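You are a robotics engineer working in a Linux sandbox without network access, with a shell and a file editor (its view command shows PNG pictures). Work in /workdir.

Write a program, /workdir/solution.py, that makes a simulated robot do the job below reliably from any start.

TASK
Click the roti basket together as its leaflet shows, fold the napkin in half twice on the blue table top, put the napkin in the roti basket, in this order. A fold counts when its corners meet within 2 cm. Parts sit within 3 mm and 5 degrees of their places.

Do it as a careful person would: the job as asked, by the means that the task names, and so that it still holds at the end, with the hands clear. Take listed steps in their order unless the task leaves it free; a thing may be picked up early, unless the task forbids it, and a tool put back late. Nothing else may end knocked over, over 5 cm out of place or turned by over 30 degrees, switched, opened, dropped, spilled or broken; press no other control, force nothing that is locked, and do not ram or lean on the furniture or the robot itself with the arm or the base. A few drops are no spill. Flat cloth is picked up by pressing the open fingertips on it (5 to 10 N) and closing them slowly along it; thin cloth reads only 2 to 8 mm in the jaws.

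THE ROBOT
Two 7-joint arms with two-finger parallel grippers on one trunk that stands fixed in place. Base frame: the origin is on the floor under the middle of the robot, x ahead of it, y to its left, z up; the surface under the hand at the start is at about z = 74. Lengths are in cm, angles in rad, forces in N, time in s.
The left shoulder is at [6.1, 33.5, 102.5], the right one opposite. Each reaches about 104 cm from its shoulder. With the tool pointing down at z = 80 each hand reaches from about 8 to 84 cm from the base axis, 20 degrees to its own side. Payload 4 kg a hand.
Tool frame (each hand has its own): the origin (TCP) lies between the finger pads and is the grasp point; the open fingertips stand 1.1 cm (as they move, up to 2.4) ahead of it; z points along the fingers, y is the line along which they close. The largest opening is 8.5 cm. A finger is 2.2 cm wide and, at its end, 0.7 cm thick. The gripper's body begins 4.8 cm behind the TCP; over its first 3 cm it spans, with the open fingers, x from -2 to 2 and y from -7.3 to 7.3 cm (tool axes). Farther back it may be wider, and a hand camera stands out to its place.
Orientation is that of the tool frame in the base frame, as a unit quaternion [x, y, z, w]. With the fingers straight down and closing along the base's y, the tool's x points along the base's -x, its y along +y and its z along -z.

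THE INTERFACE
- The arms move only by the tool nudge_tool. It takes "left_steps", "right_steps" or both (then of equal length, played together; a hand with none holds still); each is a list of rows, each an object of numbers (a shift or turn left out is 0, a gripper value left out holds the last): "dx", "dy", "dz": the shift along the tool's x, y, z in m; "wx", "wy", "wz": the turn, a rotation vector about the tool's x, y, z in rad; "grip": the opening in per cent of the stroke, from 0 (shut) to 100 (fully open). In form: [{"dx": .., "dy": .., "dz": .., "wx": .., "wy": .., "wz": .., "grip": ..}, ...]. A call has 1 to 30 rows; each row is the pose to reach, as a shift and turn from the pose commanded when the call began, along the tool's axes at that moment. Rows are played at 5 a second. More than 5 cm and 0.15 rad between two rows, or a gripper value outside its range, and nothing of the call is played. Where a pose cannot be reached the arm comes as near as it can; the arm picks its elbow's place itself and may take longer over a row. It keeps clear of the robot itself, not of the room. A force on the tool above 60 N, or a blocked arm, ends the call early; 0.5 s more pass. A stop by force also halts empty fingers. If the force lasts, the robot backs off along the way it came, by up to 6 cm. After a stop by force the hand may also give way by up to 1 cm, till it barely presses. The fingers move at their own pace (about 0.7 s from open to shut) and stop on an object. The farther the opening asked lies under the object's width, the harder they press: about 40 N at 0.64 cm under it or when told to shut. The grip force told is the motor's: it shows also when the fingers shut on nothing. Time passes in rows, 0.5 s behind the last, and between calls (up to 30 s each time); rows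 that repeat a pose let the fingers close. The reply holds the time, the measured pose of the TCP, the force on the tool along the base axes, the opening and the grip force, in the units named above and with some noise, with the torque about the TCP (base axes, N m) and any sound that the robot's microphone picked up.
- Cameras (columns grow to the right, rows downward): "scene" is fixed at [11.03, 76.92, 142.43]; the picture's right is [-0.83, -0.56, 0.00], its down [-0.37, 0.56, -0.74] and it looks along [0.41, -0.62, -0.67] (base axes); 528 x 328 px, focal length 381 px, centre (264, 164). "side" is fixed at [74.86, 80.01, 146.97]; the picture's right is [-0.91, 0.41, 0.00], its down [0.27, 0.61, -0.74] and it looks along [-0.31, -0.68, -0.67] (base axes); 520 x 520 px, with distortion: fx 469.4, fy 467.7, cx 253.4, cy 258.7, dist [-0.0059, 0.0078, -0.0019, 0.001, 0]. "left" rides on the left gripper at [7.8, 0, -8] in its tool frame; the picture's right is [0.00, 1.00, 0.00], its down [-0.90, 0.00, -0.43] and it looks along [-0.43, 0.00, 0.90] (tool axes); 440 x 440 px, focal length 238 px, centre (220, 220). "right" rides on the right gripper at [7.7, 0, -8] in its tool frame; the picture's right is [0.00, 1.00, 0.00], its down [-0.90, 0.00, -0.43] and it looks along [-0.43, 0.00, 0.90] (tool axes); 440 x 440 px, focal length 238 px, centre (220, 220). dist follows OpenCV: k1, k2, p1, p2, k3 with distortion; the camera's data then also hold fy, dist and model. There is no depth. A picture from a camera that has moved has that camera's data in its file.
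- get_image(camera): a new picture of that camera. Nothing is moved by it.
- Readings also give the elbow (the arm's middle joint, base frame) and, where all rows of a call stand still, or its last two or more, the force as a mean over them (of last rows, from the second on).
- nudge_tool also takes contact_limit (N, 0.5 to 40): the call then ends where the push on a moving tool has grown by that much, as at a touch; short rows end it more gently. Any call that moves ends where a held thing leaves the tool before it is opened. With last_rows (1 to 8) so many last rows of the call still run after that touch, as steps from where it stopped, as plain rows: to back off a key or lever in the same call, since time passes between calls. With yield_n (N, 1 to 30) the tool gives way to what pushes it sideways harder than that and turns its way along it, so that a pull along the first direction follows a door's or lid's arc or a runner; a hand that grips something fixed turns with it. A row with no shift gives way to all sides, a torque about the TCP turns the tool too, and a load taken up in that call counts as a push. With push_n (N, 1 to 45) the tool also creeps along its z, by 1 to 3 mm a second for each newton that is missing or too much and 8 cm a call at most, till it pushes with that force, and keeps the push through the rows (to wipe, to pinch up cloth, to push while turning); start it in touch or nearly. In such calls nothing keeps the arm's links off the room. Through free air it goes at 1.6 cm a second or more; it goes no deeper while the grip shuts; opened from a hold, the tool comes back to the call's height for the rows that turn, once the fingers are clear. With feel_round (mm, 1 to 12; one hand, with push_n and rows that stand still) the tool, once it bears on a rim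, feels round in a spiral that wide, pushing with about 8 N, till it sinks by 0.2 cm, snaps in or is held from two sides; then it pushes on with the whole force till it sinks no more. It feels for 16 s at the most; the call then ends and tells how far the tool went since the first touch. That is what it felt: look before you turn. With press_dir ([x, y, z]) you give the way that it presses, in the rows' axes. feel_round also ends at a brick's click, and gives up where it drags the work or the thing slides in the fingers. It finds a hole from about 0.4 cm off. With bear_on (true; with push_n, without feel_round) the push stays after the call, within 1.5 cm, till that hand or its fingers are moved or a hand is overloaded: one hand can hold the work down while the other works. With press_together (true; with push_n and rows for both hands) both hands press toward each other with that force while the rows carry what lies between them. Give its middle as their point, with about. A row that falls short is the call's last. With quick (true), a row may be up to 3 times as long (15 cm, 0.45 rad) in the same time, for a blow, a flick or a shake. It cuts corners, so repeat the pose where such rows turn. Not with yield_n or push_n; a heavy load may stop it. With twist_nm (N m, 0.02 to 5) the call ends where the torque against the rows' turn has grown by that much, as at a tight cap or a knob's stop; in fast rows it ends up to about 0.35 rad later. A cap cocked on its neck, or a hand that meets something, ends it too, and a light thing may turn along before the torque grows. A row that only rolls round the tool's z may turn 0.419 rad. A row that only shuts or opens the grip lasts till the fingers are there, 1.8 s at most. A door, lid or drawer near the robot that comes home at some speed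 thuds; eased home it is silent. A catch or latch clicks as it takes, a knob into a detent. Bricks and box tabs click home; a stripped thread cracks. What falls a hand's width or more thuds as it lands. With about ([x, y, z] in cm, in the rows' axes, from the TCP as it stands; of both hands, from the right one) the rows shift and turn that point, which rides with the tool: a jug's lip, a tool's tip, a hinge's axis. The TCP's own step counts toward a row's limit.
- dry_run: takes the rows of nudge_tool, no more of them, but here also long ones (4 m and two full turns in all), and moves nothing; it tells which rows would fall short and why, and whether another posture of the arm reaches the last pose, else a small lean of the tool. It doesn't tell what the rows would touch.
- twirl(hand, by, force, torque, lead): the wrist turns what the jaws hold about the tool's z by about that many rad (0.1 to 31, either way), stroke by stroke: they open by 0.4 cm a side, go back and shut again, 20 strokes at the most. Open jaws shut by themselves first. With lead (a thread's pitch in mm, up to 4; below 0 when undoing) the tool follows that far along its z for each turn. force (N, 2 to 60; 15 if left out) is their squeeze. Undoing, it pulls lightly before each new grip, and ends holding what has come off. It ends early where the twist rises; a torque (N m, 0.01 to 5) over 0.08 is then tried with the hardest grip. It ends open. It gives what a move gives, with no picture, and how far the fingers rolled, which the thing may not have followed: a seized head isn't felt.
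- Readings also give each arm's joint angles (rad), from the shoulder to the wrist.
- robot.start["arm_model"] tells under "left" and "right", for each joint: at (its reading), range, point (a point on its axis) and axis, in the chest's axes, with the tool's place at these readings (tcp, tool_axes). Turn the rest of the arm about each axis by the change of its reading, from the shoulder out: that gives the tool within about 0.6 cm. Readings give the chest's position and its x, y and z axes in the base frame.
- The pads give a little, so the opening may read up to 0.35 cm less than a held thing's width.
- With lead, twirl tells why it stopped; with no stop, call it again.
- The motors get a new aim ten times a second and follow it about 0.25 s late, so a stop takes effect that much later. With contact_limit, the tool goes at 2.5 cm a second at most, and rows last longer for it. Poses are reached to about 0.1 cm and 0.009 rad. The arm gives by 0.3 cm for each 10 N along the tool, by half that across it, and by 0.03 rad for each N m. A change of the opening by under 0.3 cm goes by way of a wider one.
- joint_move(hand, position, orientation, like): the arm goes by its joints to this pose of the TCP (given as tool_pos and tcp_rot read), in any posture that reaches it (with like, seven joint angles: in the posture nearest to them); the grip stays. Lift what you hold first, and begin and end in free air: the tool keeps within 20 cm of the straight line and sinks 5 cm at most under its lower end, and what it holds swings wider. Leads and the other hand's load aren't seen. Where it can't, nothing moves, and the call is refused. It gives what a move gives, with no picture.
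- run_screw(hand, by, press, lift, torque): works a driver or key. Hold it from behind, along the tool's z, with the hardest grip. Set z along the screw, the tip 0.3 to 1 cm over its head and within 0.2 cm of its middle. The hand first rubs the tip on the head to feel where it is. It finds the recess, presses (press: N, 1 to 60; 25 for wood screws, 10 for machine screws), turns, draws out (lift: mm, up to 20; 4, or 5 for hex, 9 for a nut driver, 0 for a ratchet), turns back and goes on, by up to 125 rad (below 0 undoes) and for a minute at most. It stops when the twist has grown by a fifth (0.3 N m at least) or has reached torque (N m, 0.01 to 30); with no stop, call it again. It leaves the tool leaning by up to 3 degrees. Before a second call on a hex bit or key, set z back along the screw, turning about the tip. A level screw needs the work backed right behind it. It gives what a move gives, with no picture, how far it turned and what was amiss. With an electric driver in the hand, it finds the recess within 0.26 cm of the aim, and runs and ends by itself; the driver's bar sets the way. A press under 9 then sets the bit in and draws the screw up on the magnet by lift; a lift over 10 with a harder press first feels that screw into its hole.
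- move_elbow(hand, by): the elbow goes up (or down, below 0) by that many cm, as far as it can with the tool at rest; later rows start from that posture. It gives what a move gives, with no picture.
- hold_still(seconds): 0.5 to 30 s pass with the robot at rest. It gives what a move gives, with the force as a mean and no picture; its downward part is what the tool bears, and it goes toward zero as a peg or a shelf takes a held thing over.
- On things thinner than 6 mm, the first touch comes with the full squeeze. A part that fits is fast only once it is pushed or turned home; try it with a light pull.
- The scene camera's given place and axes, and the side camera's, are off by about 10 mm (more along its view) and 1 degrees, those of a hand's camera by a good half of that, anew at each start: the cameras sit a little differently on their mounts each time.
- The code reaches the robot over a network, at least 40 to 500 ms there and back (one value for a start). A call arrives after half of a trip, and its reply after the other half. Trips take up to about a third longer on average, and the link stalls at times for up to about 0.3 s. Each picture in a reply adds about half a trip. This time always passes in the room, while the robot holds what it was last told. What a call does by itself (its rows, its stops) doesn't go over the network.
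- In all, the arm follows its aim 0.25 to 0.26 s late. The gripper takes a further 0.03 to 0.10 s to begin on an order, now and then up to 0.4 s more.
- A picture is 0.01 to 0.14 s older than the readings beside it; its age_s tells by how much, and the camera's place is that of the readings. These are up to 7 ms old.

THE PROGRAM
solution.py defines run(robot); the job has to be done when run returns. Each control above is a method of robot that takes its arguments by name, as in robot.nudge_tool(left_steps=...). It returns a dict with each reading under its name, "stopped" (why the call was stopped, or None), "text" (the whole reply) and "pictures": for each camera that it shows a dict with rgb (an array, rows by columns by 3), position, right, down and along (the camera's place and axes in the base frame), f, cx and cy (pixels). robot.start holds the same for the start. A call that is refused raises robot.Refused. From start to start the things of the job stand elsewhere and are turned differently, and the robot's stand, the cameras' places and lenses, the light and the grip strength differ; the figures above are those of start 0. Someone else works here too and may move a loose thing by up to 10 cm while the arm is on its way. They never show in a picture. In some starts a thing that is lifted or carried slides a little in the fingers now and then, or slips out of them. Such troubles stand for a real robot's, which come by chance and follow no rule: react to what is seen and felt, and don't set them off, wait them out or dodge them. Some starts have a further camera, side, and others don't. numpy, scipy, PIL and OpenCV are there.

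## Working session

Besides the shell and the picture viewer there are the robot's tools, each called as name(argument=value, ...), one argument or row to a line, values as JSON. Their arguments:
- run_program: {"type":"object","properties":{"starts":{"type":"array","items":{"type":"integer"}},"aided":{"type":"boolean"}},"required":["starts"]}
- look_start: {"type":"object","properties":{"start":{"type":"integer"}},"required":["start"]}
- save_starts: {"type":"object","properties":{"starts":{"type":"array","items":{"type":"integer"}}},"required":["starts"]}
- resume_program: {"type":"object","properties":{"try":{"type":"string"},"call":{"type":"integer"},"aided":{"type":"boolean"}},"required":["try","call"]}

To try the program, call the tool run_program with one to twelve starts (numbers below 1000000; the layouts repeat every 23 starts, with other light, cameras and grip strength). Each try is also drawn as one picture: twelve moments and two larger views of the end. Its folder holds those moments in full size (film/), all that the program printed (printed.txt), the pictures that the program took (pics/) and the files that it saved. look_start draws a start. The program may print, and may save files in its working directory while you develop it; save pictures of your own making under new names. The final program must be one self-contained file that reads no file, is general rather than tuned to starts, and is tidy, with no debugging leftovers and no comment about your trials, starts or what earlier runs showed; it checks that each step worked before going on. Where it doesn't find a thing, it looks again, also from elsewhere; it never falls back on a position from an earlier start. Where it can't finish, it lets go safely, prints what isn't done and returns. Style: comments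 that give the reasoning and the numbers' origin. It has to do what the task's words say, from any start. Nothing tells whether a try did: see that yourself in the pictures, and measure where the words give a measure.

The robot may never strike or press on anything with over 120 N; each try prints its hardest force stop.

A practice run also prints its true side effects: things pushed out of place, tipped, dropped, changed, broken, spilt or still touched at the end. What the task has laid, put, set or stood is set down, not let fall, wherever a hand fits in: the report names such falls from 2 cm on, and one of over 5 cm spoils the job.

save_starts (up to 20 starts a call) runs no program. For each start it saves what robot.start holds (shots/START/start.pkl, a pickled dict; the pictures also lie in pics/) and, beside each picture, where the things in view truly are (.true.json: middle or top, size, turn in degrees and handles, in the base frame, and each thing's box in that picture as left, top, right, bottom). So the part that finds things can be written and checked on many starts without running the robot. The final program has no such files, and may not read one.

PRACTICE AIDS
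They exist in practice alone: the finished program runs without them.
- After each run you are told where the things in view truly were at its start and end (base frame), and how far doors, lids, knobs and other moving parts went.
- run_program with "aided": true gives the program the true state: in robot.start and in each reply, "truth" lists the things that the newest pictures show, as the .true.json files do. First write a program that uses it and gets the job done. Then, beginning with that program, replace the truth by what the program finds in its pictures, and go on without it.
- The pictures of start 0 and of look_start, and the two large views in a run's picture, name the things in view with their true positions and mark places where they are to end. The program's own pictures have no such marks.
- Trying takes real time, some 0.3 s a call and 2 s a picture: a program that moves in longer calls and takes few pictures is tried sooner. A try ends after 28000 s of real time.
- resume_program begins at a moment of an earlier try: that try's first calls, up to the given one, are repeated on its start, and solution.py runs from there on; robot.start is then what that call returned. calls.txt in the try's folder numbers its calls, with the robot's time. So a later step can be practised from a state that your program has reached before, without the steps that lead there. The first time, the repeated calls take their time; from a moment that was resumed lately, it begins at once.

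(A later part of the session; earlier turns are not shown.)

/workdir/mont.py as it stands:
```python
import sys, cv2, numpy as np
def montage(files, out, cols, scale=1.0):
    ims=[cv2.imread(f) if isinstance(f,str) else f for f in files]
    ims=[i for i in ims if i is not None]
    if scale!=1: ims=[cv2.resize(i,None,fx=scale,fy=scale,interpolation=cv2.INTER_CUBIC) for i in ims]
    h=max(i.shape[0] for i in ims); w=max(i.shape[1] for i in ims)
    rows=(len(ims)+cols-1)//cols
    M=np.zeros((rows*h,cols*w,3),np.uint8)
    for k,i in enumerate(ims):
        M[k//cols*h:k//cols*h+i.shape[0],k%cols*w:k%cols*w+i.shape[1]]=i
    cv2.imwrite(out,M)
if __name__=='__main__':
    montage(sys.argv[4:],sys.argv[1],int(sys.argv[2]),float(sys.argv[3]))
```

View /workdir/v/a.png

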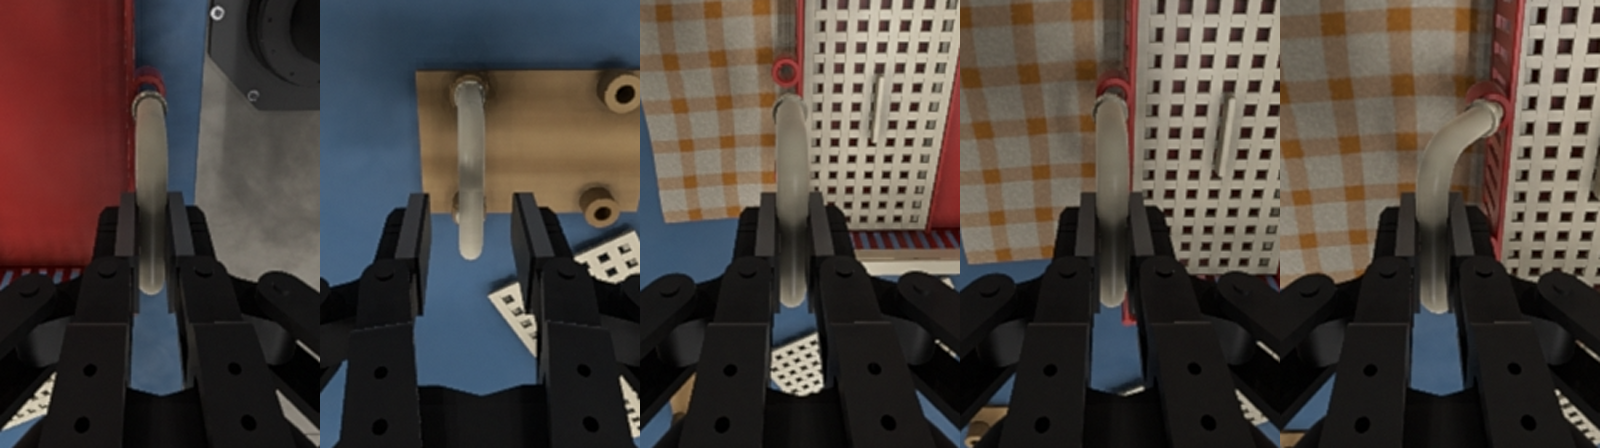

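View /workdir/v/b.png

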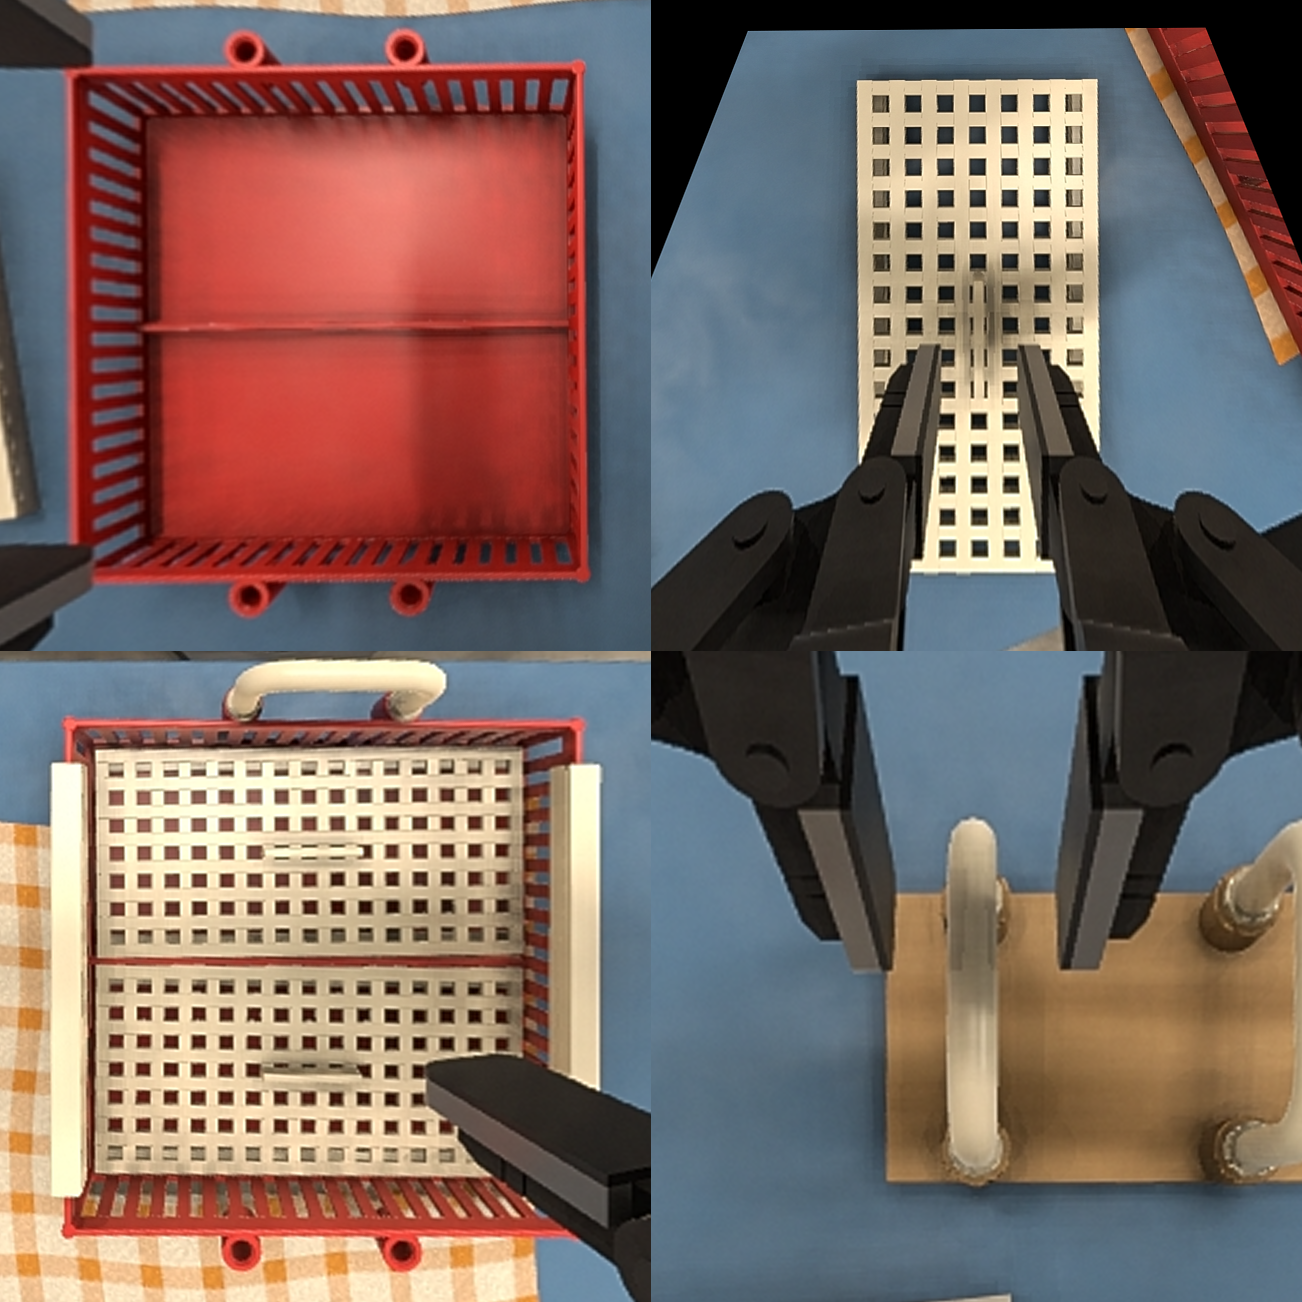

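```bash
cd /workdir && ls -la && cat p1_motion.py
```

```text
total 1384
drwxr-xr-x   8 agent agent    4096 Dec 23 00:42 .
drwxr-xr-x  22 root  root     4096 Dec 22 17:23 ..
-rw-r--r--   1 agent agent 1159784 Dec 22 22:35 a.png
-rw-r--r--   1 agent agent    9575 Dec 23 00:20 a1.py
-rw-r--r--   1 agent agent    1048 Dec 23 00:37 a2.py
-rw-r--r--   1 agent agent    6950 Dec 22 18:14 base.py
-rw-r--r--   1 agent agent    3745 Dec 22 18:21 c1.py
-rw-r--r--   1 agent agent    1947 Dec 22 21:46 c10.py
-rw-r--r--   1 agent agent    1972 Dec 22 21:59 c11.py
-rw-r--r--   1 agent agent    2710 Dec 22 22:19 c12.py
-rw-r--r--   1 agent agent    2769 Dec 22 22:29 c13.py
-rw-r--r--   1 agent agent    2549 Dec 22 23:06 c14.py
-rw-r--r--   1 agent agent    1728 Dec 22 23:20 c15.py
-rw-r--r--   1 agent agent    1395 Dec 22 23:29 c16.py
-rw-r--r--   1 agent agent    1144 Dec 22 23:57 c17.py
-rw-r--r--   1 agent agent    3004 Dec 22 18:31 c2.py
-rw-r--r--   1 agent agent    3317 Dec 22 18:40 c3.py
-rw-r--r--   1 agent agent    1305 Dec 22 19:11 c4.py
-rw-r--r--   1 agent agent    2463 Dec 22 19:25 c5.py
-rw-r--r--   1 agent agent    1745 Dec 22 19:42 c6.py
-rw-r--r--   1 agent agent    2227 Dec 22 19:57 c7.py
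-rw-r--r--   1 agent agent    1831 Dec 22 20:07 c8.py
-rw-r--r--   1 agent agent    2530 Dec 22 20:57 c9.py
-rw-r--r--   1 agent agent    2425 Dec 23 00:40 cal.py
-rw-r--r--   1 agent agent    3465 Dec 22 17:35 caltest.py
-rw-r--r--   1 agent agent    7747 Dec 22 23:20 cbase.py
-rw-r--r--   1 agent agent    1403 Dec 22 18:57 cl.py
-rw-r--r--   1 agent agent     251 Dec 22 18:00 crop.py
-rw-r--r--   1 agent agent    1369 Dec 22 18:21 dev.py
-rwxr-xr-x   1 agent agent      43 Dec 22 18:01 last.sh
-rw-r--r--   1 agent agent     462 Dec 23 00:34 lg.py
-rw-r--r--   1 agent agent     170 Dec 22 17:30 mm.py
-rw-r--r--   1 agent agent    1858 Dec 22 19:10 mock.py
-rw-r--r--   1 agent agent     791 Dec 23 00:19 mocka.py
-rw-r--r--   1 agent agent     652 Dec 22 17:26 mont.py
drwxr-xr-x   2 agent agent    4096 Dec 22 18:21 old
-rw-r--r--   1 agent agent    9814 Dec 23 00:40 p1_motion.py
-rw-r--r--   1 agent agent    1958 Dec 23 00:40 p2_vision.py
drwxr-xr-x   2 agent agent    4096 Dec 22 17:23 pics
-rw-r--r--   1 agent agent     876 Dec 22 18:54 pin.py
-rw-r--r--   1 agent agent     601 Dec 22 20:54 r8.py
-rw-r--r--   1 agent agent     517 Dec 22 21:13 r9.py
drwxr-xr-x 253 agent agent   12288 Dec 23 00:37 runs
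drwxr-xr-x  26 agent agent    4096 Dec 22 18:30 shots
-rw-r--r--   1 agent agent   11558 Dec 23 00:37 solution.py
drwxr-xr-x   3 agent agent    4096 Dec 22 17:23 start0
-rw-r--r--   1 agent agent     667 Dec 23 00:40 t1.py
-rw-r--r--   1 agent agent    1088 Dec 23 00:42 t2.py
-rw-r--r--   1 agent agent     741 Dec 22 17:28 tab.py
drwxr-xr-x   2 agent agent    4096 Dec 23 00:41 v
-rw-r--r--   1 agent agent     584 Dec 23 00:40 vt.py
import cv2
import numpy as np
from scipy.optimize import least_squares
from scipy.spatial.transform import Rotation

HANDS = ("left", "right")
UP = np.array([0.0, 0.0, 1.0])
TABLE = 74.0            # height of the table top, from the task sheet
TIP = 2.42              # nearly shut fingertips ahead of the TCP, by touch
STROKE = 8.53           # opening at grip 100
ROW_SHIFT = 4.5         # a row may shift 5 cm and turn 0.15 rad
ROW_TURN = 0.14
REACH = 72.0            # shoulder to wrist: 73.5 stretched, less a reserve


class Trouble(Exception):
    """A step did not work."""


# ------------------------------------------------------------------ geometry

def unit(v):
    return np.asarray(v, float) / np.linalg.norm(v)


def heading(degrees):
    a = np.radians(degrees)
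    return np.array([np.cos(a), np.sin(a), 0.0])


def azimuth(v):
    return np.degrees(np.arctan2(v[1], v[0]))


def wrap(degrees, period=360.0):
    return (degrees + period / 2) % period - period / 2


def turn(axis, degrees):
    return Rotation.from_rotvec(unit(axis) * np.radians(degrees)).as_matrix()


def at_height(p, z):
    return np.array([p[0], p[1], z])


def down(side, lean=0.0, toward=None):
    """Tool axes with the fingers down and the camera on the azimuth `side`.

    The fingers then swing by `lean` degrees to the azimuth `toward`, which is
    the camera's side if left out."""
    x = heading(side)
    axes = np.column_stack([x, np.cross(-UP, x), -UP])
    way = x if toward is None else heading(toward)
    return turn(np.cross(way, UP), lean) @ axes


class Pose:
    """A place `p` and axes `R`; a @ b is b, given in a's frame."""

    def __init__(self, p, R):
        self.p, self.R = np.array(p, float), np.array(R, float)

    def __matmul__(self, other):
        return Pose(self.point(other.p), self.R @ other.R)

    def point(self, local):
        return self.p + np.asarray(local, float) @ self.R.T

    def local(self, point):
        return (np.asarray(point, float) - self.p) @ self.R

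    def inverse(self):
        return Pose(-self.p @ self.R, self.R.T)

    def shifted(self, by):
        return Pose(self.p + by, self.R)

    def backed(self, cm):
        return self.shifted(-cm * self.R[:, 2])

    @property
    def yaw(self):
        return azimuth(self.R[:, 0])


def flat(x, y, yaw, z=TABLE):
    return Pose([x, y, z], turn(UP, yaw))


def tips_at(point, axes):
    return Pose(point, axes).backed(TIP)


def between(a, b, step=ROW_SHIFT, extra_turns=0, rows=1):
    """Poses on the straight way from a to b. The tool's z swings the short
    way; the roll about it can take whole turns more or less."""
    normal = np.cross(a.R[:, 2], b.R[:, 2])
    sine = np.linalg.norm(normal)
    swing = normal / max(sine, 1e-9) * np.arctan2(sine, a.R[:, 2] @ b.R[:, 2])
    swung = Rotation.from_rotvec(swing).as_matrix() @ a.R
    roll = Rotation.from_matrix(swung.T @ b.R).as_rotvec()[2]
    roll += 2 * np.pi * extra_turns
    count = max(rows, np.linalg.norm(b.p - a.p) / step,
                np.hypot(np.linalg.norm(swing), roll) / ROW_TURN)
    count = int(np.ceil(count))
    return [Pose(a.p + (b.p - a.p) * f,
                 Rotation.from_rotvec(swing * f).as_matrix() @ a.R
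                 @ Rotation.from_rotvec([0, 0, roll * f]).as_matrix())
            for f in np.arange(1, count + 1) / count]


# ---------------------------------------------------------------------- arms

class Arms:
    """Moves the hands to poses in the base frame."""

    def __init__(self, robot):
        self.robot = robot
        self.reply = robot.start
        self.aim = {hand: self.pose(hand) for hand in HANDS}
        self.shoulder, self.roll_sign = {}, {}
        for hand in HANDS:
            model = robot.start["arm_model"][hand]
            joint = np.array(model["point"])
            self.shoulder[hand] = joint[1] + robot.start["chest position"]
            self.upper_arm = np.linalg.norm(joint[3] - joint[1])
            self.forearm = np.linalg.norm(joint[5] - joint[3])
            self.hand_length = np.linalg.norm(model["tcp"] - joint[5])
            # The right arm counts its last joint the other way round.
            self.roll_sign[hand] = np.sign(np.dot(model["axis"][6], -UP))

    def pose(self, hand):
        axes = Rotation.from_quat(self.reply[hand + "_tcp_rot"]).as_matrix()
        return Pose(self.reply[hand + "_tool_pos"], axes)

    def opening(self, hand):
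        return self.reply[hand + "_opening"]

    def posture(self, hand, pose):
        """Shoulder-to-wrist distance, wrist bend and wrist roll (degrees) of
        the arm at this pose, with the elbow straight up."""
        wrist = pose.backed(self.hand_length).p
        span = np.linalg.norm(wrist - self.shoulder[hand])
        along = (wrist - self.shoulder[hand]) / span
        a, b = self.upper_arm, self.forearm
        d = np.clip(span, a - b + 0.1, a + b - 0.1)
        foot = (a * a - b * b + d * d) / (2 * d)
        rise = unit(UP - along * along[2]) * np.sqrt(a * a - foot * foot)
        fore = unit((d - foot) * along - rise) @ pose.R
        return span, np.degrees(np.arccos(fore[2])), -azimuth(fore)

    def strain(self, hand, pose):
        """Near 0 for an easy pose, over 1 for one at the arm's limits."""
        span, bend, roll = self.posture(hand, pose)
        # The elbow folds to 24 cm, the wrist bends 117 and rolls 175 degrees;
        # past 150 the arm swings its elbow far out to spare the wrist.
        # A nearly straight wrist has to spin fast for a small move.
        return max((span - REACH + 6) / 6, (31 - span) / 5, (bend - 102) / 12,
                   (25 - bend) / 18, (abs(roll) - 110) / 45, 0.0)

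    def unwind(self, hand, pose):
        """Goes by the joints to a pose in free air, ending elbow up."""
        span, bend, roll = self.posture(hand, pose)
        way = azimuth(pose.backed(self.hand_length).p - self.shoulder[hand])
        sign = self.roll_sign[hand]
        like = np.radians([-sign * way, 35, 0, 75, 0, bend, sign * roll])
        self.reply = self.robot.joint_move(
            hand=hand, position=pose.p.tolist(), like=like.tolist(),
            orientation=Rotation.from_matrix(pose.R).as_quat().tolist())
        self.aim[hand] = self.pose(hand)

    def route(self, hand, goals, step=ROW_SHIFT):
        """Poses through the goals, rolling the way that the wrist can go."""
        here = self.pose(hand)
        joint = self.reply[hand + "_joint angles"][6] * self.roll_sign[hand]
        roll = np.degrees(joint)
        roll += wrap(self.posture(hand, here)[2] - roll)
        poses = []
        for goal in goals:
            for pose in between(here, goal):
                roll += wrap(self.posture(hand, pose)[2] - roll)
            # A little overwinding is better than a whole turn on a short way.
            turns = -round(roll / 360) if abs(roll) > 190 else 0
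            poses += between(here, goal, step, turns)
            here, roll = goal, roll + 360 * turns
        return poses

    def nudge(self, **arguments):
        self.reply = self.robot.nudge_tool(**arguments)
        self.aim = {hand: self.pose(hand) for hand in HANDS}

    def play(self, paths, grip=None, **options):
        """Runs the hands through lists of poses of equal length. Returns
        whether they got to the end."""
        count = len(next(iter(paths.values())))
        done = 0
        while done < count:
            # 21 rows turn less than half a turn, so no rotation vector flips.
            batch = min(21, count - done)
            starts = {hand: self.aim[hand] for hand in paths}
            lead = max(len(between(starts[h], paths[h][done])) for h in paths)
            if lead > 1:
                batch = 1
            steps, ends = {}, {}
            for hand, start in starts.items():
                poses = between(start, paths[hand][done], rows=lead)
                poses = (poses + paths[hand][done + 1:done + batch])[:21]
                steps[hand + "_steps"] = [self.row(start, pose, grip)
                                          for pose in poses]
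                ends[hand] = poses[-1]
            self.nudge(**steps, **options)
            if self.reply["stopped"] or "out of reach" in self.reply["text"]:
                return False
            # Rows count from the commanded pose, which each move misses anew
            # by about 0.05 cm. So the readings correct it only by a quarter.
            for hand, end in ends.items():
                told = self.pose(hand)
                if np.linalg.norm(told.p - end.p) < 0.25 and "push_n" not in options:
                    self.aim[hand] = between(end, told, rows=4)[0]
            done += batch if lead <= 21 else 0
        return True

    @staticmethod
    def row(start, pose, grip):
        step = start.inverse() @ pose
        numbers = [*step.p / 100, *Rotation.from_matrix(step.R).as_rotvec()]
        row = dict(zip(("dx", "dy", "dz", "wx", "wy", "wz"), map(float, numbers)))
        if grip is not None:
            row["grip"] = float(min(100, 100 * grip / STROKE))
        return row

    def move(self, hand, *goals, step=ROW_SHIFT, **options):
        return self.play({hand: self.route(hand, goals, step)}, **options)

    def move_both(self, goals, step=ROW_SHIFT, **options):
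        """Straight to the goals, all hands in the same time."""
        rows = max(len(between(self.pose(h), g, step)) for h, g in goals.items())
        return self.play({h: between(self.pose(h), g, step, rows=rows)
                          for h, g in goals.items()}, **options)

    def grip(self, hands, opening):
        row = {"grip": float(min(100, 100 * opening / STROKE))}
        aim = self.aim
        self.nudge(**{hand + "_steps": [row] for hand in hands})
        if not self.reply["stopped"]:
            self.aim = aim
```

```bash
cd /workdir && cat p2_vision.py && echo ------- && cat cal.py && echo ------- && cat vt.py && echo ------ && cat t1.py && echo ----- && cat t2.py
```

```text
# ------------------------------------------------------------------ pictures

class View:
    """A hand camera's picture, with the camera's place set right by `mount`."""

    def __init__(self, picture, mount):
        self.rgb = picture["rgb"]
        self.focal = picture["f"]
        # The told centre counts from the picture's corner, OpenCV from the
        # middle of the first pixel.
        self.centre = np.array([picture["cx"], picture["cy"]]) - 0.5
        axes = np.column_stack([picture[k] for k in ("right", "down", "along")])
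        self.told = Pose(picture["position"], Rotation.from_matrix(axes).as_matrix())
        self.camera = self.told @ mount

    def project(self, points):
        local = self.camera.local(points)
        depth = np.maximum(local[..., 2:], 1e-3)
        return local[..., :2] / depth * self.focal + self.centre

    def cast(self, pixels, z):
        """Where the rays through the pixels meet the level z."""
        slope = (pixels - self.centre) / self.focal
        rays = np.insert(slope, 2, 1.0, axis=-1) @ self.camera.R.T
        return self.camera.p + rays * ((z - self.camera.p[2]) / rays[..., 2:])

    def sample(self, image, points):
        return read(image, self.project(points))


def read(image, pixels):
    """The image's values at a table of pixels; 0 outside of it."""
    pixels = np.clip(pixels, -9, 9999).astype(np.float32)
    return cv2.remap(image, pixels[..., 0], pixels[..., 1], cv2.INTER_LINEAR)


def lattice(middle, half, cell):
    """Points of a level square about `middle`; rows run along x."""
    steps = np.arange(-round(half / cell), round(half / cell) + 1) * cell
    return middle + np.stack(np.broadcast_arrays(steps[:, None], steps, 0.0), -1)


def small_pose(numbers):
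    return Pose(numbers[:3], Rotation.from_rotvec(numbers[3:]).as_matrix())


def peak_offset(before, peak, after):
    return 0.5 * (before - after) / np.minimum(before - 2 * peak + after, -1e-9)
-------
CLOTH = TABLE + 0.1
def match_checks(views, middle, slack):
    """Pairs of pixels that show the same spot of the napkin in two views."""
    cell, half = 0.1, 14
    points = lattice(at_height(middle, CLOTH), 15, cell)
    maps, usable = [], []
    for view in views:
        seen = view.sample(view.rgb, points).astype(np.float32)
        checks = np.log(seen[..., 2] + 10)
        maps.append(cv2.GaussianBlur(checks, (0, 0), 1) - cv2.GaussianBlur(checks, (0, 0), 6))
        cloth = (seen[..., 0] > seen[..., 2]) & (seen[..., 0] > 0.5 * np.percentile(seen[..., 0], 95))
        usable.append(cv2.erode(cloth.astype(np.uint8), np.ones((2 * half + 13,) * 2), borderValue=0))
    pairs = []
    for i, j in itertools.combinations(range(len(views)), 2):
        rim = half + slack
        spots = np.arange(rim, len(points) - rim, 20)
        for a, b in itertools.product(spots, spots):
            if not (usable[i][a, b] and usable[j][a, b]):
                continue
            patch = maps[i][a - half:a + half + 1, b - half:b + half + 1]
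            fit = cv2.matchTemplate(maps[j][a - rim:a + rim + 1, b - rim:b + rim + 1], patch, cv2.TM_CCOEFF_NORMED)
            u, w = np.unravel_index(fit.argmax(), fit.shape)
            if fit[u, w] < 0.8 or min(u, w) == 0 or max(u, w) == 2 * slack:
                continue
            shift = [u - slack + peak_offset(*fit[u - 1:u + 2, w]), w - slack + peak_offset(*fit[u, w - 1:w + 2]), 0]
            pairs.append((i, j, *views[i].project(points[a, b]), *views[j].project(points[a, b] + cell * np.array(shift))))
    return np.array(pairs).reshape(-1, 6)
def fit_mount(views, middle, freez=False):
    numbers = np.zeros(7)
    def misses(numbers):
        ends = np.zeros((2, len(pairs), 3))
        for k, view in enumerate(views):
            view.camera = view.told @ small_pose(numbers[:6])
            for end in (0, 1):
                own = pairs[:, end] == k
                ends[end, own] = view.cast(pairs[own, 2 + 2 * end:4 + 2 * end], CLOTH+numbers[6]*freez)
        return np.r_[(ends[0] - ends[1])[:, :2].ravel(), numbers / [1, 1, 1, .02, .02, .02, 1]*0.03]
    for slack in (14, 6, 3):
        pairs = match_checks(views, middle, slack)
        numbers = least_squares(misses, numbers, loss="cauchy", f_scale=0.3 if slack>10 else 0.03, x_scale=[1, 1, 1, .03, .03, .03,1]).x
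        e = misses(numbers)[:-7]
    return numbers, len(pairs), np.median(abs(e))
-------
import itertools,glob,pickle,sys,time,os
for f in('p1_motion.py','p2_vision.py'): exec(open(f).read())
np.set_printoptions(precision=2,suppress=True,linewidth=200)
from mont import montage
ID=Pose(np.zeros(3),np.eye(3))
def load(f): return pickle.load(open(f,'rb'))
S34=(1,2,3,7,9,10,11,13,18,19,20,22)
def tpose(t):
    n=t['name']; x,y,z=t['centre']
    dy,dz={'steam grid':(90,-0.05),'rim trim':(0,0.65),'basket handle':(90,2.25),'roti basket':(0,-2.25)}[n]
    return flat(x,y,t['yaw']+dy,z+dz)
def tru(d,name): return [t for t in d['truth'] if t['name']==name and 'centre' in t]
------
exec(open('vt.py').read()); exec(open('cal.py').read())
M={}
for s in S34:
    for h in 'lr':
        D=[load(f) for f in sorted(glob.glob(f'runs/034_start{s}/*_cal_{h}.pkl'))]; N=np.array(tru(D[0],'napkin')[0]['centre'])
        t=time.time(); x,n,e=fit_mount([View(d['pic'],ID) for d in D],N); t=time.time()-t; M[s,h]=x[:6]
        y,_,_=fit_mount([View(d['pic'],ID) for d in D],N,True)
        z,_,_=fit_mount([View(D[i]['pic'],ID) for i in(0,1,3,4)],N)
        print(s,h,x[:3],np.degrees(x[3:6]),n,round(e,3),round(t,1),'| free z',round(y[6],2),(y-x)[:3],np.degrees(y-x)[3:6],'| 4 views',(z-x)[:3],np.degrees(z-x)[3:6])
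pickle.dump(M,open('v/mounts34.pkl','wb'))
-----
exec(open('vt.py').read())
M=load('v/mounts34.pkl')
def V(s,n):
    f=glob.glob(f'runs/034_start{s}/{n:02d}_*.pkl')[0]; d=load(f); return View(d['pic'],small_pose(M[s,d['cam'][0]])),d
if __name__=='__main__':
    ims=[]
    for n in(45,49,50,51,52):
        v,d=V(7,n); ims.append(cv2.resize(v.rgb[120:400,130:330,::-1],None,fx=1.6,fy=1.6,interpolation=cv2.INTER_CUBIC)); print(n,d['last']['left_tool_pos'],[(t['centre'],t['tilt'],t['foot_top_z']) for t in tru(d,'basket handle')])
    def orth(s,n,name,off,half,cell):
        v,d=V(s,n); P=min((tpose(t) for t in tru(d,name)),key=lambda p:np.linalg.norm(p.p-d['last'][d['cam']+'_tool_pos']))
        X=P.point(lattice(np.array(off,float),half,cell)); uv=v.project(X).astype(np.float32)
        im=cv2.remap(v.rgb,uv[...,0],uv[...,1],cv2.INTER_CUBIC)[...,::-1].copy(); print(P.local(v.camera.p)); return im
    montage(ims,'v/a.png',5)
    montage([orth(13,13,'roti basket',[0,0,4.5],13,0.04),orth(13,19,'steam grid',[0,0,0],13,0.04),orth(13,47,'roti basket',[0,0,4.5],13,0.04),orth(13,43,'basket handle',[0,0,0],6.5,0.02)],'v/b.png',2)
```

```bash
cd /workdir && cat a1.py && echo ------- && cat dev.py
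```

```text
import itertools
class Kind:
    def __init__(s,**k): s.__dict__.update(k)
GRID=Kind(name='steam grid',size=(19.5,9.5),rest=0.8,tips=0.2,width=0.4,gape=2.4,entry=4.1,carry=81.8,pitches=(0,-12,12),rolls=(0,),seats=[flat(s*5.0,0,90,1.2) for s in(-1,1)])
TRIM=Kind(name='rim trim',size=(17,1.2),rest=1.3,tips=-1.05,width=1.2,gape=2.8,entry=0.85,carry=81.5,pitches=(0,-10,10,20,30),rolls=(0,-10,10,-20,20),seats=[flat(0,s*10.1,0,4.95) for s in(-1,1)])
HANDLE=Kind(name='basket handle',size=(7.8,1.4),rest=5.5,tips=-1.2,width=1.0,gape=3.0,entry=1.1,carry=88.5,pitches=(0,-15,15),rolls=(0,),seats=[flat(s*11.0,0,90,8.3) for s in(-1,1)])
BASKET=Kind(name='roti basket',size=(23.4,20.8))
PARK={'left':Pose([38,46,96],down(60)),'right':Pose([38,-40,96],down(-20))}
def tpose(t):
    n=t['name']; x,y,z=t['centre']
    dy,dz={'steam grid':(90,-0.05),'rim trim':(0,0.65),'basket handle':(90,2.25),'roti basket':(0,-2.25)}[n]
    return flat(x,y,t['yaw']+dy,z+dz)
def corners(pose,size,m=0): return pose.point([[a*(size[0]/2+m),b*(size[1]/2+m),0] for a,b in((1,1),(-1,1),(-1,-1),(1,-1))])[:,:2].astype(np.float32)
def overlap(a,b): return cv2.intersectConvexConvex(a,b)[0]
class Job:
    def __init__(s,robot,k):
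        s.a=Arms(robot); s.k=k; s.n=0; s.a.truth=robot.start['truth']; s.all={}
    def look(s,h,tag):
        s.n+=1; shot(s.a,h,f'{s.n:02d}_{tag}_{h[0]}')
    def find(s,kind,near):
        T=[tpose(t) for t in tru(s.a,kind.name)]
        if not T: print('NOT IN TRUTH',kind.name); return near
        P=min(T,key=lambda p:np.linalg.norm(p.p-near.p))
        if np.linalg.norm(P.p-near.p)>12: print('FAR',kind.name); return near
        if abs(wrap(P.yaw-near.yaw))>90: P=P@flat(0,0,180,0)
        return P
    def survey(s):
        a=s.a; seen=[]
        for h,sg in(('left',1),('right',-1)):
            a.unwind(h,Pose([40,sg*28,112],down(0,25)))
        for h in HANDS: s.look(h,'survey'); seen+=a.truth
        for c in('scene','side'):
            try: shot(a,c); seen+=a.truth
            except Exception: pass
        D={(t['name'],tuple(t['centre'][:2])):t for t in seen if 'centre' in t}
        s.things={k.name:[tpose(t) for (n,_),t in D.items() if n==k.name] for k in(GRID,TRIM,HANDLE,BASKET)}
        s.nap=np.array([t for t in seen if t['name']=='napkin'][0]['own_corners']); s.E=[t for t in seen if t['name']=='blue table top'][0]['top'][0]-34
        N=s.nap.mean(0)
        for h,sg in(('left',1),('right',-1)):
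            o=HANDS[1-HANDS.index(h)]; a.move(o,PARK[o])
            aim=at_height(N,74)+[-3,sg*4,0]
            for side,lean,dist in((0,15,36),(-sg*90,25,24),(-sg*40,0,22),(sg*20,-10,22),(sg*90,0,24)):
                R=down(side,lean); look=R@[-0.43,0,0.90]; P=Pose(aim-look*dist-R@[7.7,0,-8],R)
                P=min((P.shifted([0,sg*d,0]) for d in(0,3,6,9,12)),key=lambda p:max(a.strain(h,p),0.8))
                a.move(h,P); say(a,'cal',h); s.look(h,'cal')
        a.move('right',PARK['right'])
    def cost(s,h,poses):
        a=s.a; st=max(a.strain(h,p) for p in poses); rolls=[a.posture(h,p)[2] for p in poses]
        return st**2+10*max(0,st-0.85)+np.ptp(rolls)/600
    def station(s):
        obst=[corners(p,k.size) for k in(GRID,TRIM,HANDLE) for p in s.things[k.name]]; best=[]
        for x in np.arange(max(s.E+13,42),s.E+21,2):
            for y in np.arange(-10,9,1.0):
                B=flat(x,y,0); c=sum(overlap(corners(B,BASKET.size,m),o)>0 for o in obst for m in(0.5,1.5,2.5))
                best.append((c+s.a.strain('left',tips_at(B.point([11,0,7]),down(-90)))+s.a.strain('right',tips_at(B.point([0,10,4]),down(0)))+abs(y-1)/50+abs(x-48)/50,B))
        return min(best,key=lambda b:b[0])[1]
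    def carry_basket(s,goal,holds):
        a=s.a; h='right'; B=s.basket; opts=[]
        for (hold,flip,lean,f) in itertools.product(holds,(0,180),(0,12,-12),(0,180)):
            g=hold@tips_at([0,0,0],down(flip,lean)); G=goal@flat(0,0,f,0)
            opts.append((s.cost(h,[B@g,G@g])+abs(lean)/40,g,G))
        c,g,G=min(opts,key=lambda o:o[0]); print('basket plan',c,(B@g).p,(B@g).yaw,(G@g).p,(G@g).yaw)
        R=(B@g).R; a.move(h,Pose(at_height(B.p,91)+R[:,0]*-1,R),grip=8.5); s.look(h,'blook'); B=s.find(BASKET,B)
        P=B@g; a.move(h,P.shifted(8*UP),grip=3.2); s.look(h,'bpre'); a.move(h,P.shifted(4*UP)); ok=a.move(h,P,step=0.5,contact_limit=5); a.grip([h],0); say(a,f'bgrip {ok}',h)
        a.move(h,P.shifted(2.6*UP),step=0.5); s.look(h,'bheld'); say(a,'bheld',h); print(tru(a,'roti basket')[:1])
        Q=G@g; a.move(h,Q.shifted(2.6*UP),step=2.5); s.look(h,'bover'); say(a,'bover',h); print(tru(a,'roti basket')[:1])
        ok=a.move(h,Q.shifted(0.1*UP),step=0.3,contact_limit=6); say(a,f'bdown {ok}',h); a.grip([h],3.2); a.move(h,Q.shifted(8*UP),step=2)
        a.move(h,Pose(at_height(G.p,93),Q.R),grip=8.5); s.look(h,'bdone'); s.basket=s.find(BASKET,G); print('basket',s.basket.p,s.basket.yaw,'goal',G.p,G.yaw,tru(a,'roti basket')[:1],tru(a,'napkin')[:1])
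    def plan(s,kind,P,seats):
        opts=[]
        for h,side,pitch,roll,seat,f in itertools.product(HANDS,(0,180),kind.pitches,kind.rolls,seats,(0,180)):
            g=tips_at([0,0,kind.tips+1.1*abs(np.sin(np.radians(pitch)))*(kind is not HANDLE)],down(side,pitch)); S=seat@flat(0,0,f,0)
            pick=P@Pose([0,0,-kind.rest],turn([1,0,0],roll))@flat(0,0,0,kind.rest)@g
            opts.append((s.cost(h,[pick,pick.shifted(4*UP),s.basket@S@g,(s.basket@S@g).shifted(5*UP)])+abs(pitch)/40+abs(roll)/25,h,g,roll,seat,S))
        return min(opts,key=lambda o:o[0])
    def fit(s,kind,P,seats):
        a=s.a; c,h,g,roll,seat,S=s.plan(kind,P,seats); o=HANDS[1-HANDS.index(h)]; tag=kind.name.split()[-1]
        print('==',tag,h,'cost',round(c,2),'roll',roll,'g',g.R[:,2],g.yaw,'at',P.p,P.yaw,'seat',(s.basket@S).p,(s.basket@S@g).yaw)
        if np.linalg.norm(a.pose(o).p-PARK[o].p)>3: a.move(o,PARK[o])
        grasp=lambda P:P@Pose([0,0,-kind.rest],turn([1,0,0],roll))@flat(0,0,0,kind.rest)@g
        G=grasp(P); a.move(h,G.backed(8 if kind is not HANDLE else 6),grip=8.5); say(a,'look',h); s.look(h,tag+'look'); P2=s.find(kind,P)
        if np.linalg.norm(P2.p-P.p)>0.5: print('MOVED',P.p,P2.p,P2.yaw)
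        P=P2; G=grasp(P); a.move(h,G.backed(4),grip=kind.gape); a.move(h,G.backed(2.2)); s.look(h,tag+'pre')
        ok=a.move(h,G,step=0.3,contact_limit=3); say(a,f'down {ok} {G.p}',h)
        if roll: a.grip([h],1.7); a.move(h,G,step=0.2,contact_limit=2)
        if not ok or roll: a.move(h,a.pose(h).shifted(0.1*UP))
        a.grip([h],0); say(a,'grip',h); G=a.pose(h)
        away=np.zeros(3)
        if kind is GRID and overlap(corners(P,kind.size,0.5),s.nap[:,:2].astype(np.float32))>0: away=4*unit(at_height(P.p-s.nap.mean(0),0)*[0,1,0])
        a.move(h,G.shifted(2*UP),G.shifted(2*UP+away),step=0.5); say(a,'lift',h)
        up=G.shifted(away+(kind.carry-P.p[2])*UP); T=s.basket@S; H=(T@g).shifted((kind.carry-T.p[2])*UP)
        via=[up]
        if kind is TRIM and up.p[0]>H.p[0]+14: via=[G.shifted([-3,0,3]),Pose([H.p[0]+12,up.p[1],up.p[2]],up.R)]
        ok=a.move(h,*via,H,step=3.5); say(a,f'hover {ok}',h); s.look(h,tag+'hov')
        for it in range(2):
            part=s.find(kind,a.pose(h)@g.inverse()); s.basket=s.find(BASKET,s.basket); T=s.basket@S
            print('  part',part.p,part.yaw,[t['tilt'] for t in tru(a,kind.name)],'seat',T.p,T.yaw,'inhand',(a.pose(h).inverse()@part).p-g.inverse().p)
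            Q=T@part.inverse()@a.pose(h)
            if it==0: a.move(h,Q.shifted((kind.entry+0.7)*UP),step=2); s.look(h,tag+'low')
        off=[(0,0),(0,0),(0.15,0),(0,0.15),(0.3,0),(0,0.3)][s.k%6] if s.k>=6 else (0,0)
        Q=Q.shifted(T.R@[*off,0]); a.move(h,Q.shifted((kind.entry+0.5)*UP))
        ok=a.move(h,Q,step=0.3,contact_limit=3); say(a,f'touch {ok} off {off} above {a.pose(h).p[2]-Q.p[2]:.2f}',h)
        pd=(-UP@Q.R).tolist()
        for F in(8,14):
            a.nudge(**{h+'_steps':[{}]*8},push_n=F,press_dir=pd); d=a.pose(h).p[2]-Q.p[2]; say(a,f'push{F} above {d:.2f}',h)
            if d<0.25: break
        if d>0.3:
            a.nudge(**{h+'_steps':[{}]*3},push_n=12,press_dir=pd,feel_round=4); d=a.pose(h).p[2]-Q.p[2]; say(a,f'feel above {d:.2f}',h); print(a.reply['text'].split('\n')[-1])
        s.look(h,tag+'in'); a.grip([h],kind.gape); a.move(h,a.pose(h).shifted(4*UP),step=2); a.move(h,Pose(at_height(0.5*(T.p+s.basket.p),91),Q.R),grip=8.5); s.look(h,tag+'done')
        part=s.find(kind,T); s.basket=s.find(BASKET,s.basket); e=(s.basket@S).inverse()@part
        print('RES',tag,off,'err',e.p,round(e.yaw,1),[t['tilt'] for t in tru(a,kind.name)],'basket',s.basket.p,s.basket.yaw)
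        seats.remove(seat)
def main(robot,k):
    j=Job(robot,int(os.getcwd().split('start')[-1])%12); j.survey(); j.basket=j.things['roti basket'][0]
    St=j.station(); print('station',St.p,{n:len(v) for n,v in j.things.items()})
    j.carry_basket(St,[flat(0,0,w,0)@flat(0,10.1,0,1.7) for w in(0,90,180,270)])
    for kind in(GRID,TRIM,HANDLE):
        seats=list(kind.seats)
        for P in sorted(j.things[kind.name],key=lambda p:abs(p.p[1]) if kind is not TRIM else -p.p[0]): j.fit(kind,P,seats)
    a=j.a; a.move('left',PARK['left']); hy=min(p.p[1] for p in j.things['basket handle'])
    O=np.array([max(39,j.E+6.5),min(8,hy-19),74]); yb=min(O[1]-34,j.nap[:,1].min()-13.5)
    holds=[flat(0,0,w,0)@flat(0,10.1,0,2.2) for w in(0,180)] if j.k%2 else [flat(0,0,w,0)@flat(s*6.5,10.1,0,2.0) for w in(90,270) for s in(-1,1)]
    j.carry_basket(flat(O[0]+0.34*(O[1]-yb),yb,-7),holds)
    print([ (t['name'],t['centre'],t['yaw'],t['tilt']) for t in a.truth if 'tilt' in t]); a.move('right',PARK['right'])
-------

# ---- dev helpers
import os,sys,pickle,traceback,time
np.set_printoptions(precision=2,suppress=True,linewidth=200)
def variant():
    sys.stdout=open('log.txt','w',buffering=1)
    return int(os.getcwd().split('start')[-1])//23
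def say(a,tag,*hs):
    r=a.reply
    for h in hs or HANDS:
        print(tag,h[0],r['t'],r[h+'_tool_pos'],'F',r[h+'_wrist_force'],'op',r[h+'_opening'],r[h+'_grasp_force'],'q',np.array(r[h+'_joint angles']),(r['stopped'] or '')[:60],[l[:150] for l in r['text'].split('\n') if 'reach' in l or 'heard' in l])
def shot(a,c,name=None):
    r=a.robot.get_image(camera=c); p=r['pictures'][c]
    if r.get('truth'): a.truth=r['truth']
    if name:
        cv2.imwrite(name+'.png',p['rgb'][...,::-1])
        pickle.dump(dict(cam=c,pic=p,truth=r.get('truth'),last={k:v for k,v in a.reply.items() if k!='pictures'}),open(name+'.pkl','wb'))
    return p
def tru(a,name): return [t for t in a.truth if t['name']==name and 'centre' in t]
def nap(a,name=None,cam='side'):
    shot(a,cam,name); t=tru(a,'napkin')
    if t:
        c=np.array(t[0]['own_corners'])
        print(name,t[0]['own_corners'],t[0]['top_z'],t[0].get('lies_open'),'d',np.array([np.linalg.norm(c[i]-c[j]) for i,j in((0,3),(1,2),(0,1),(2,3),(0,2),(1,3))])); return c
def run(robot):
    k=variant()
    try: main(robot,k)
    except Exception: traceback.print_exc(file=sys.stdout)
```

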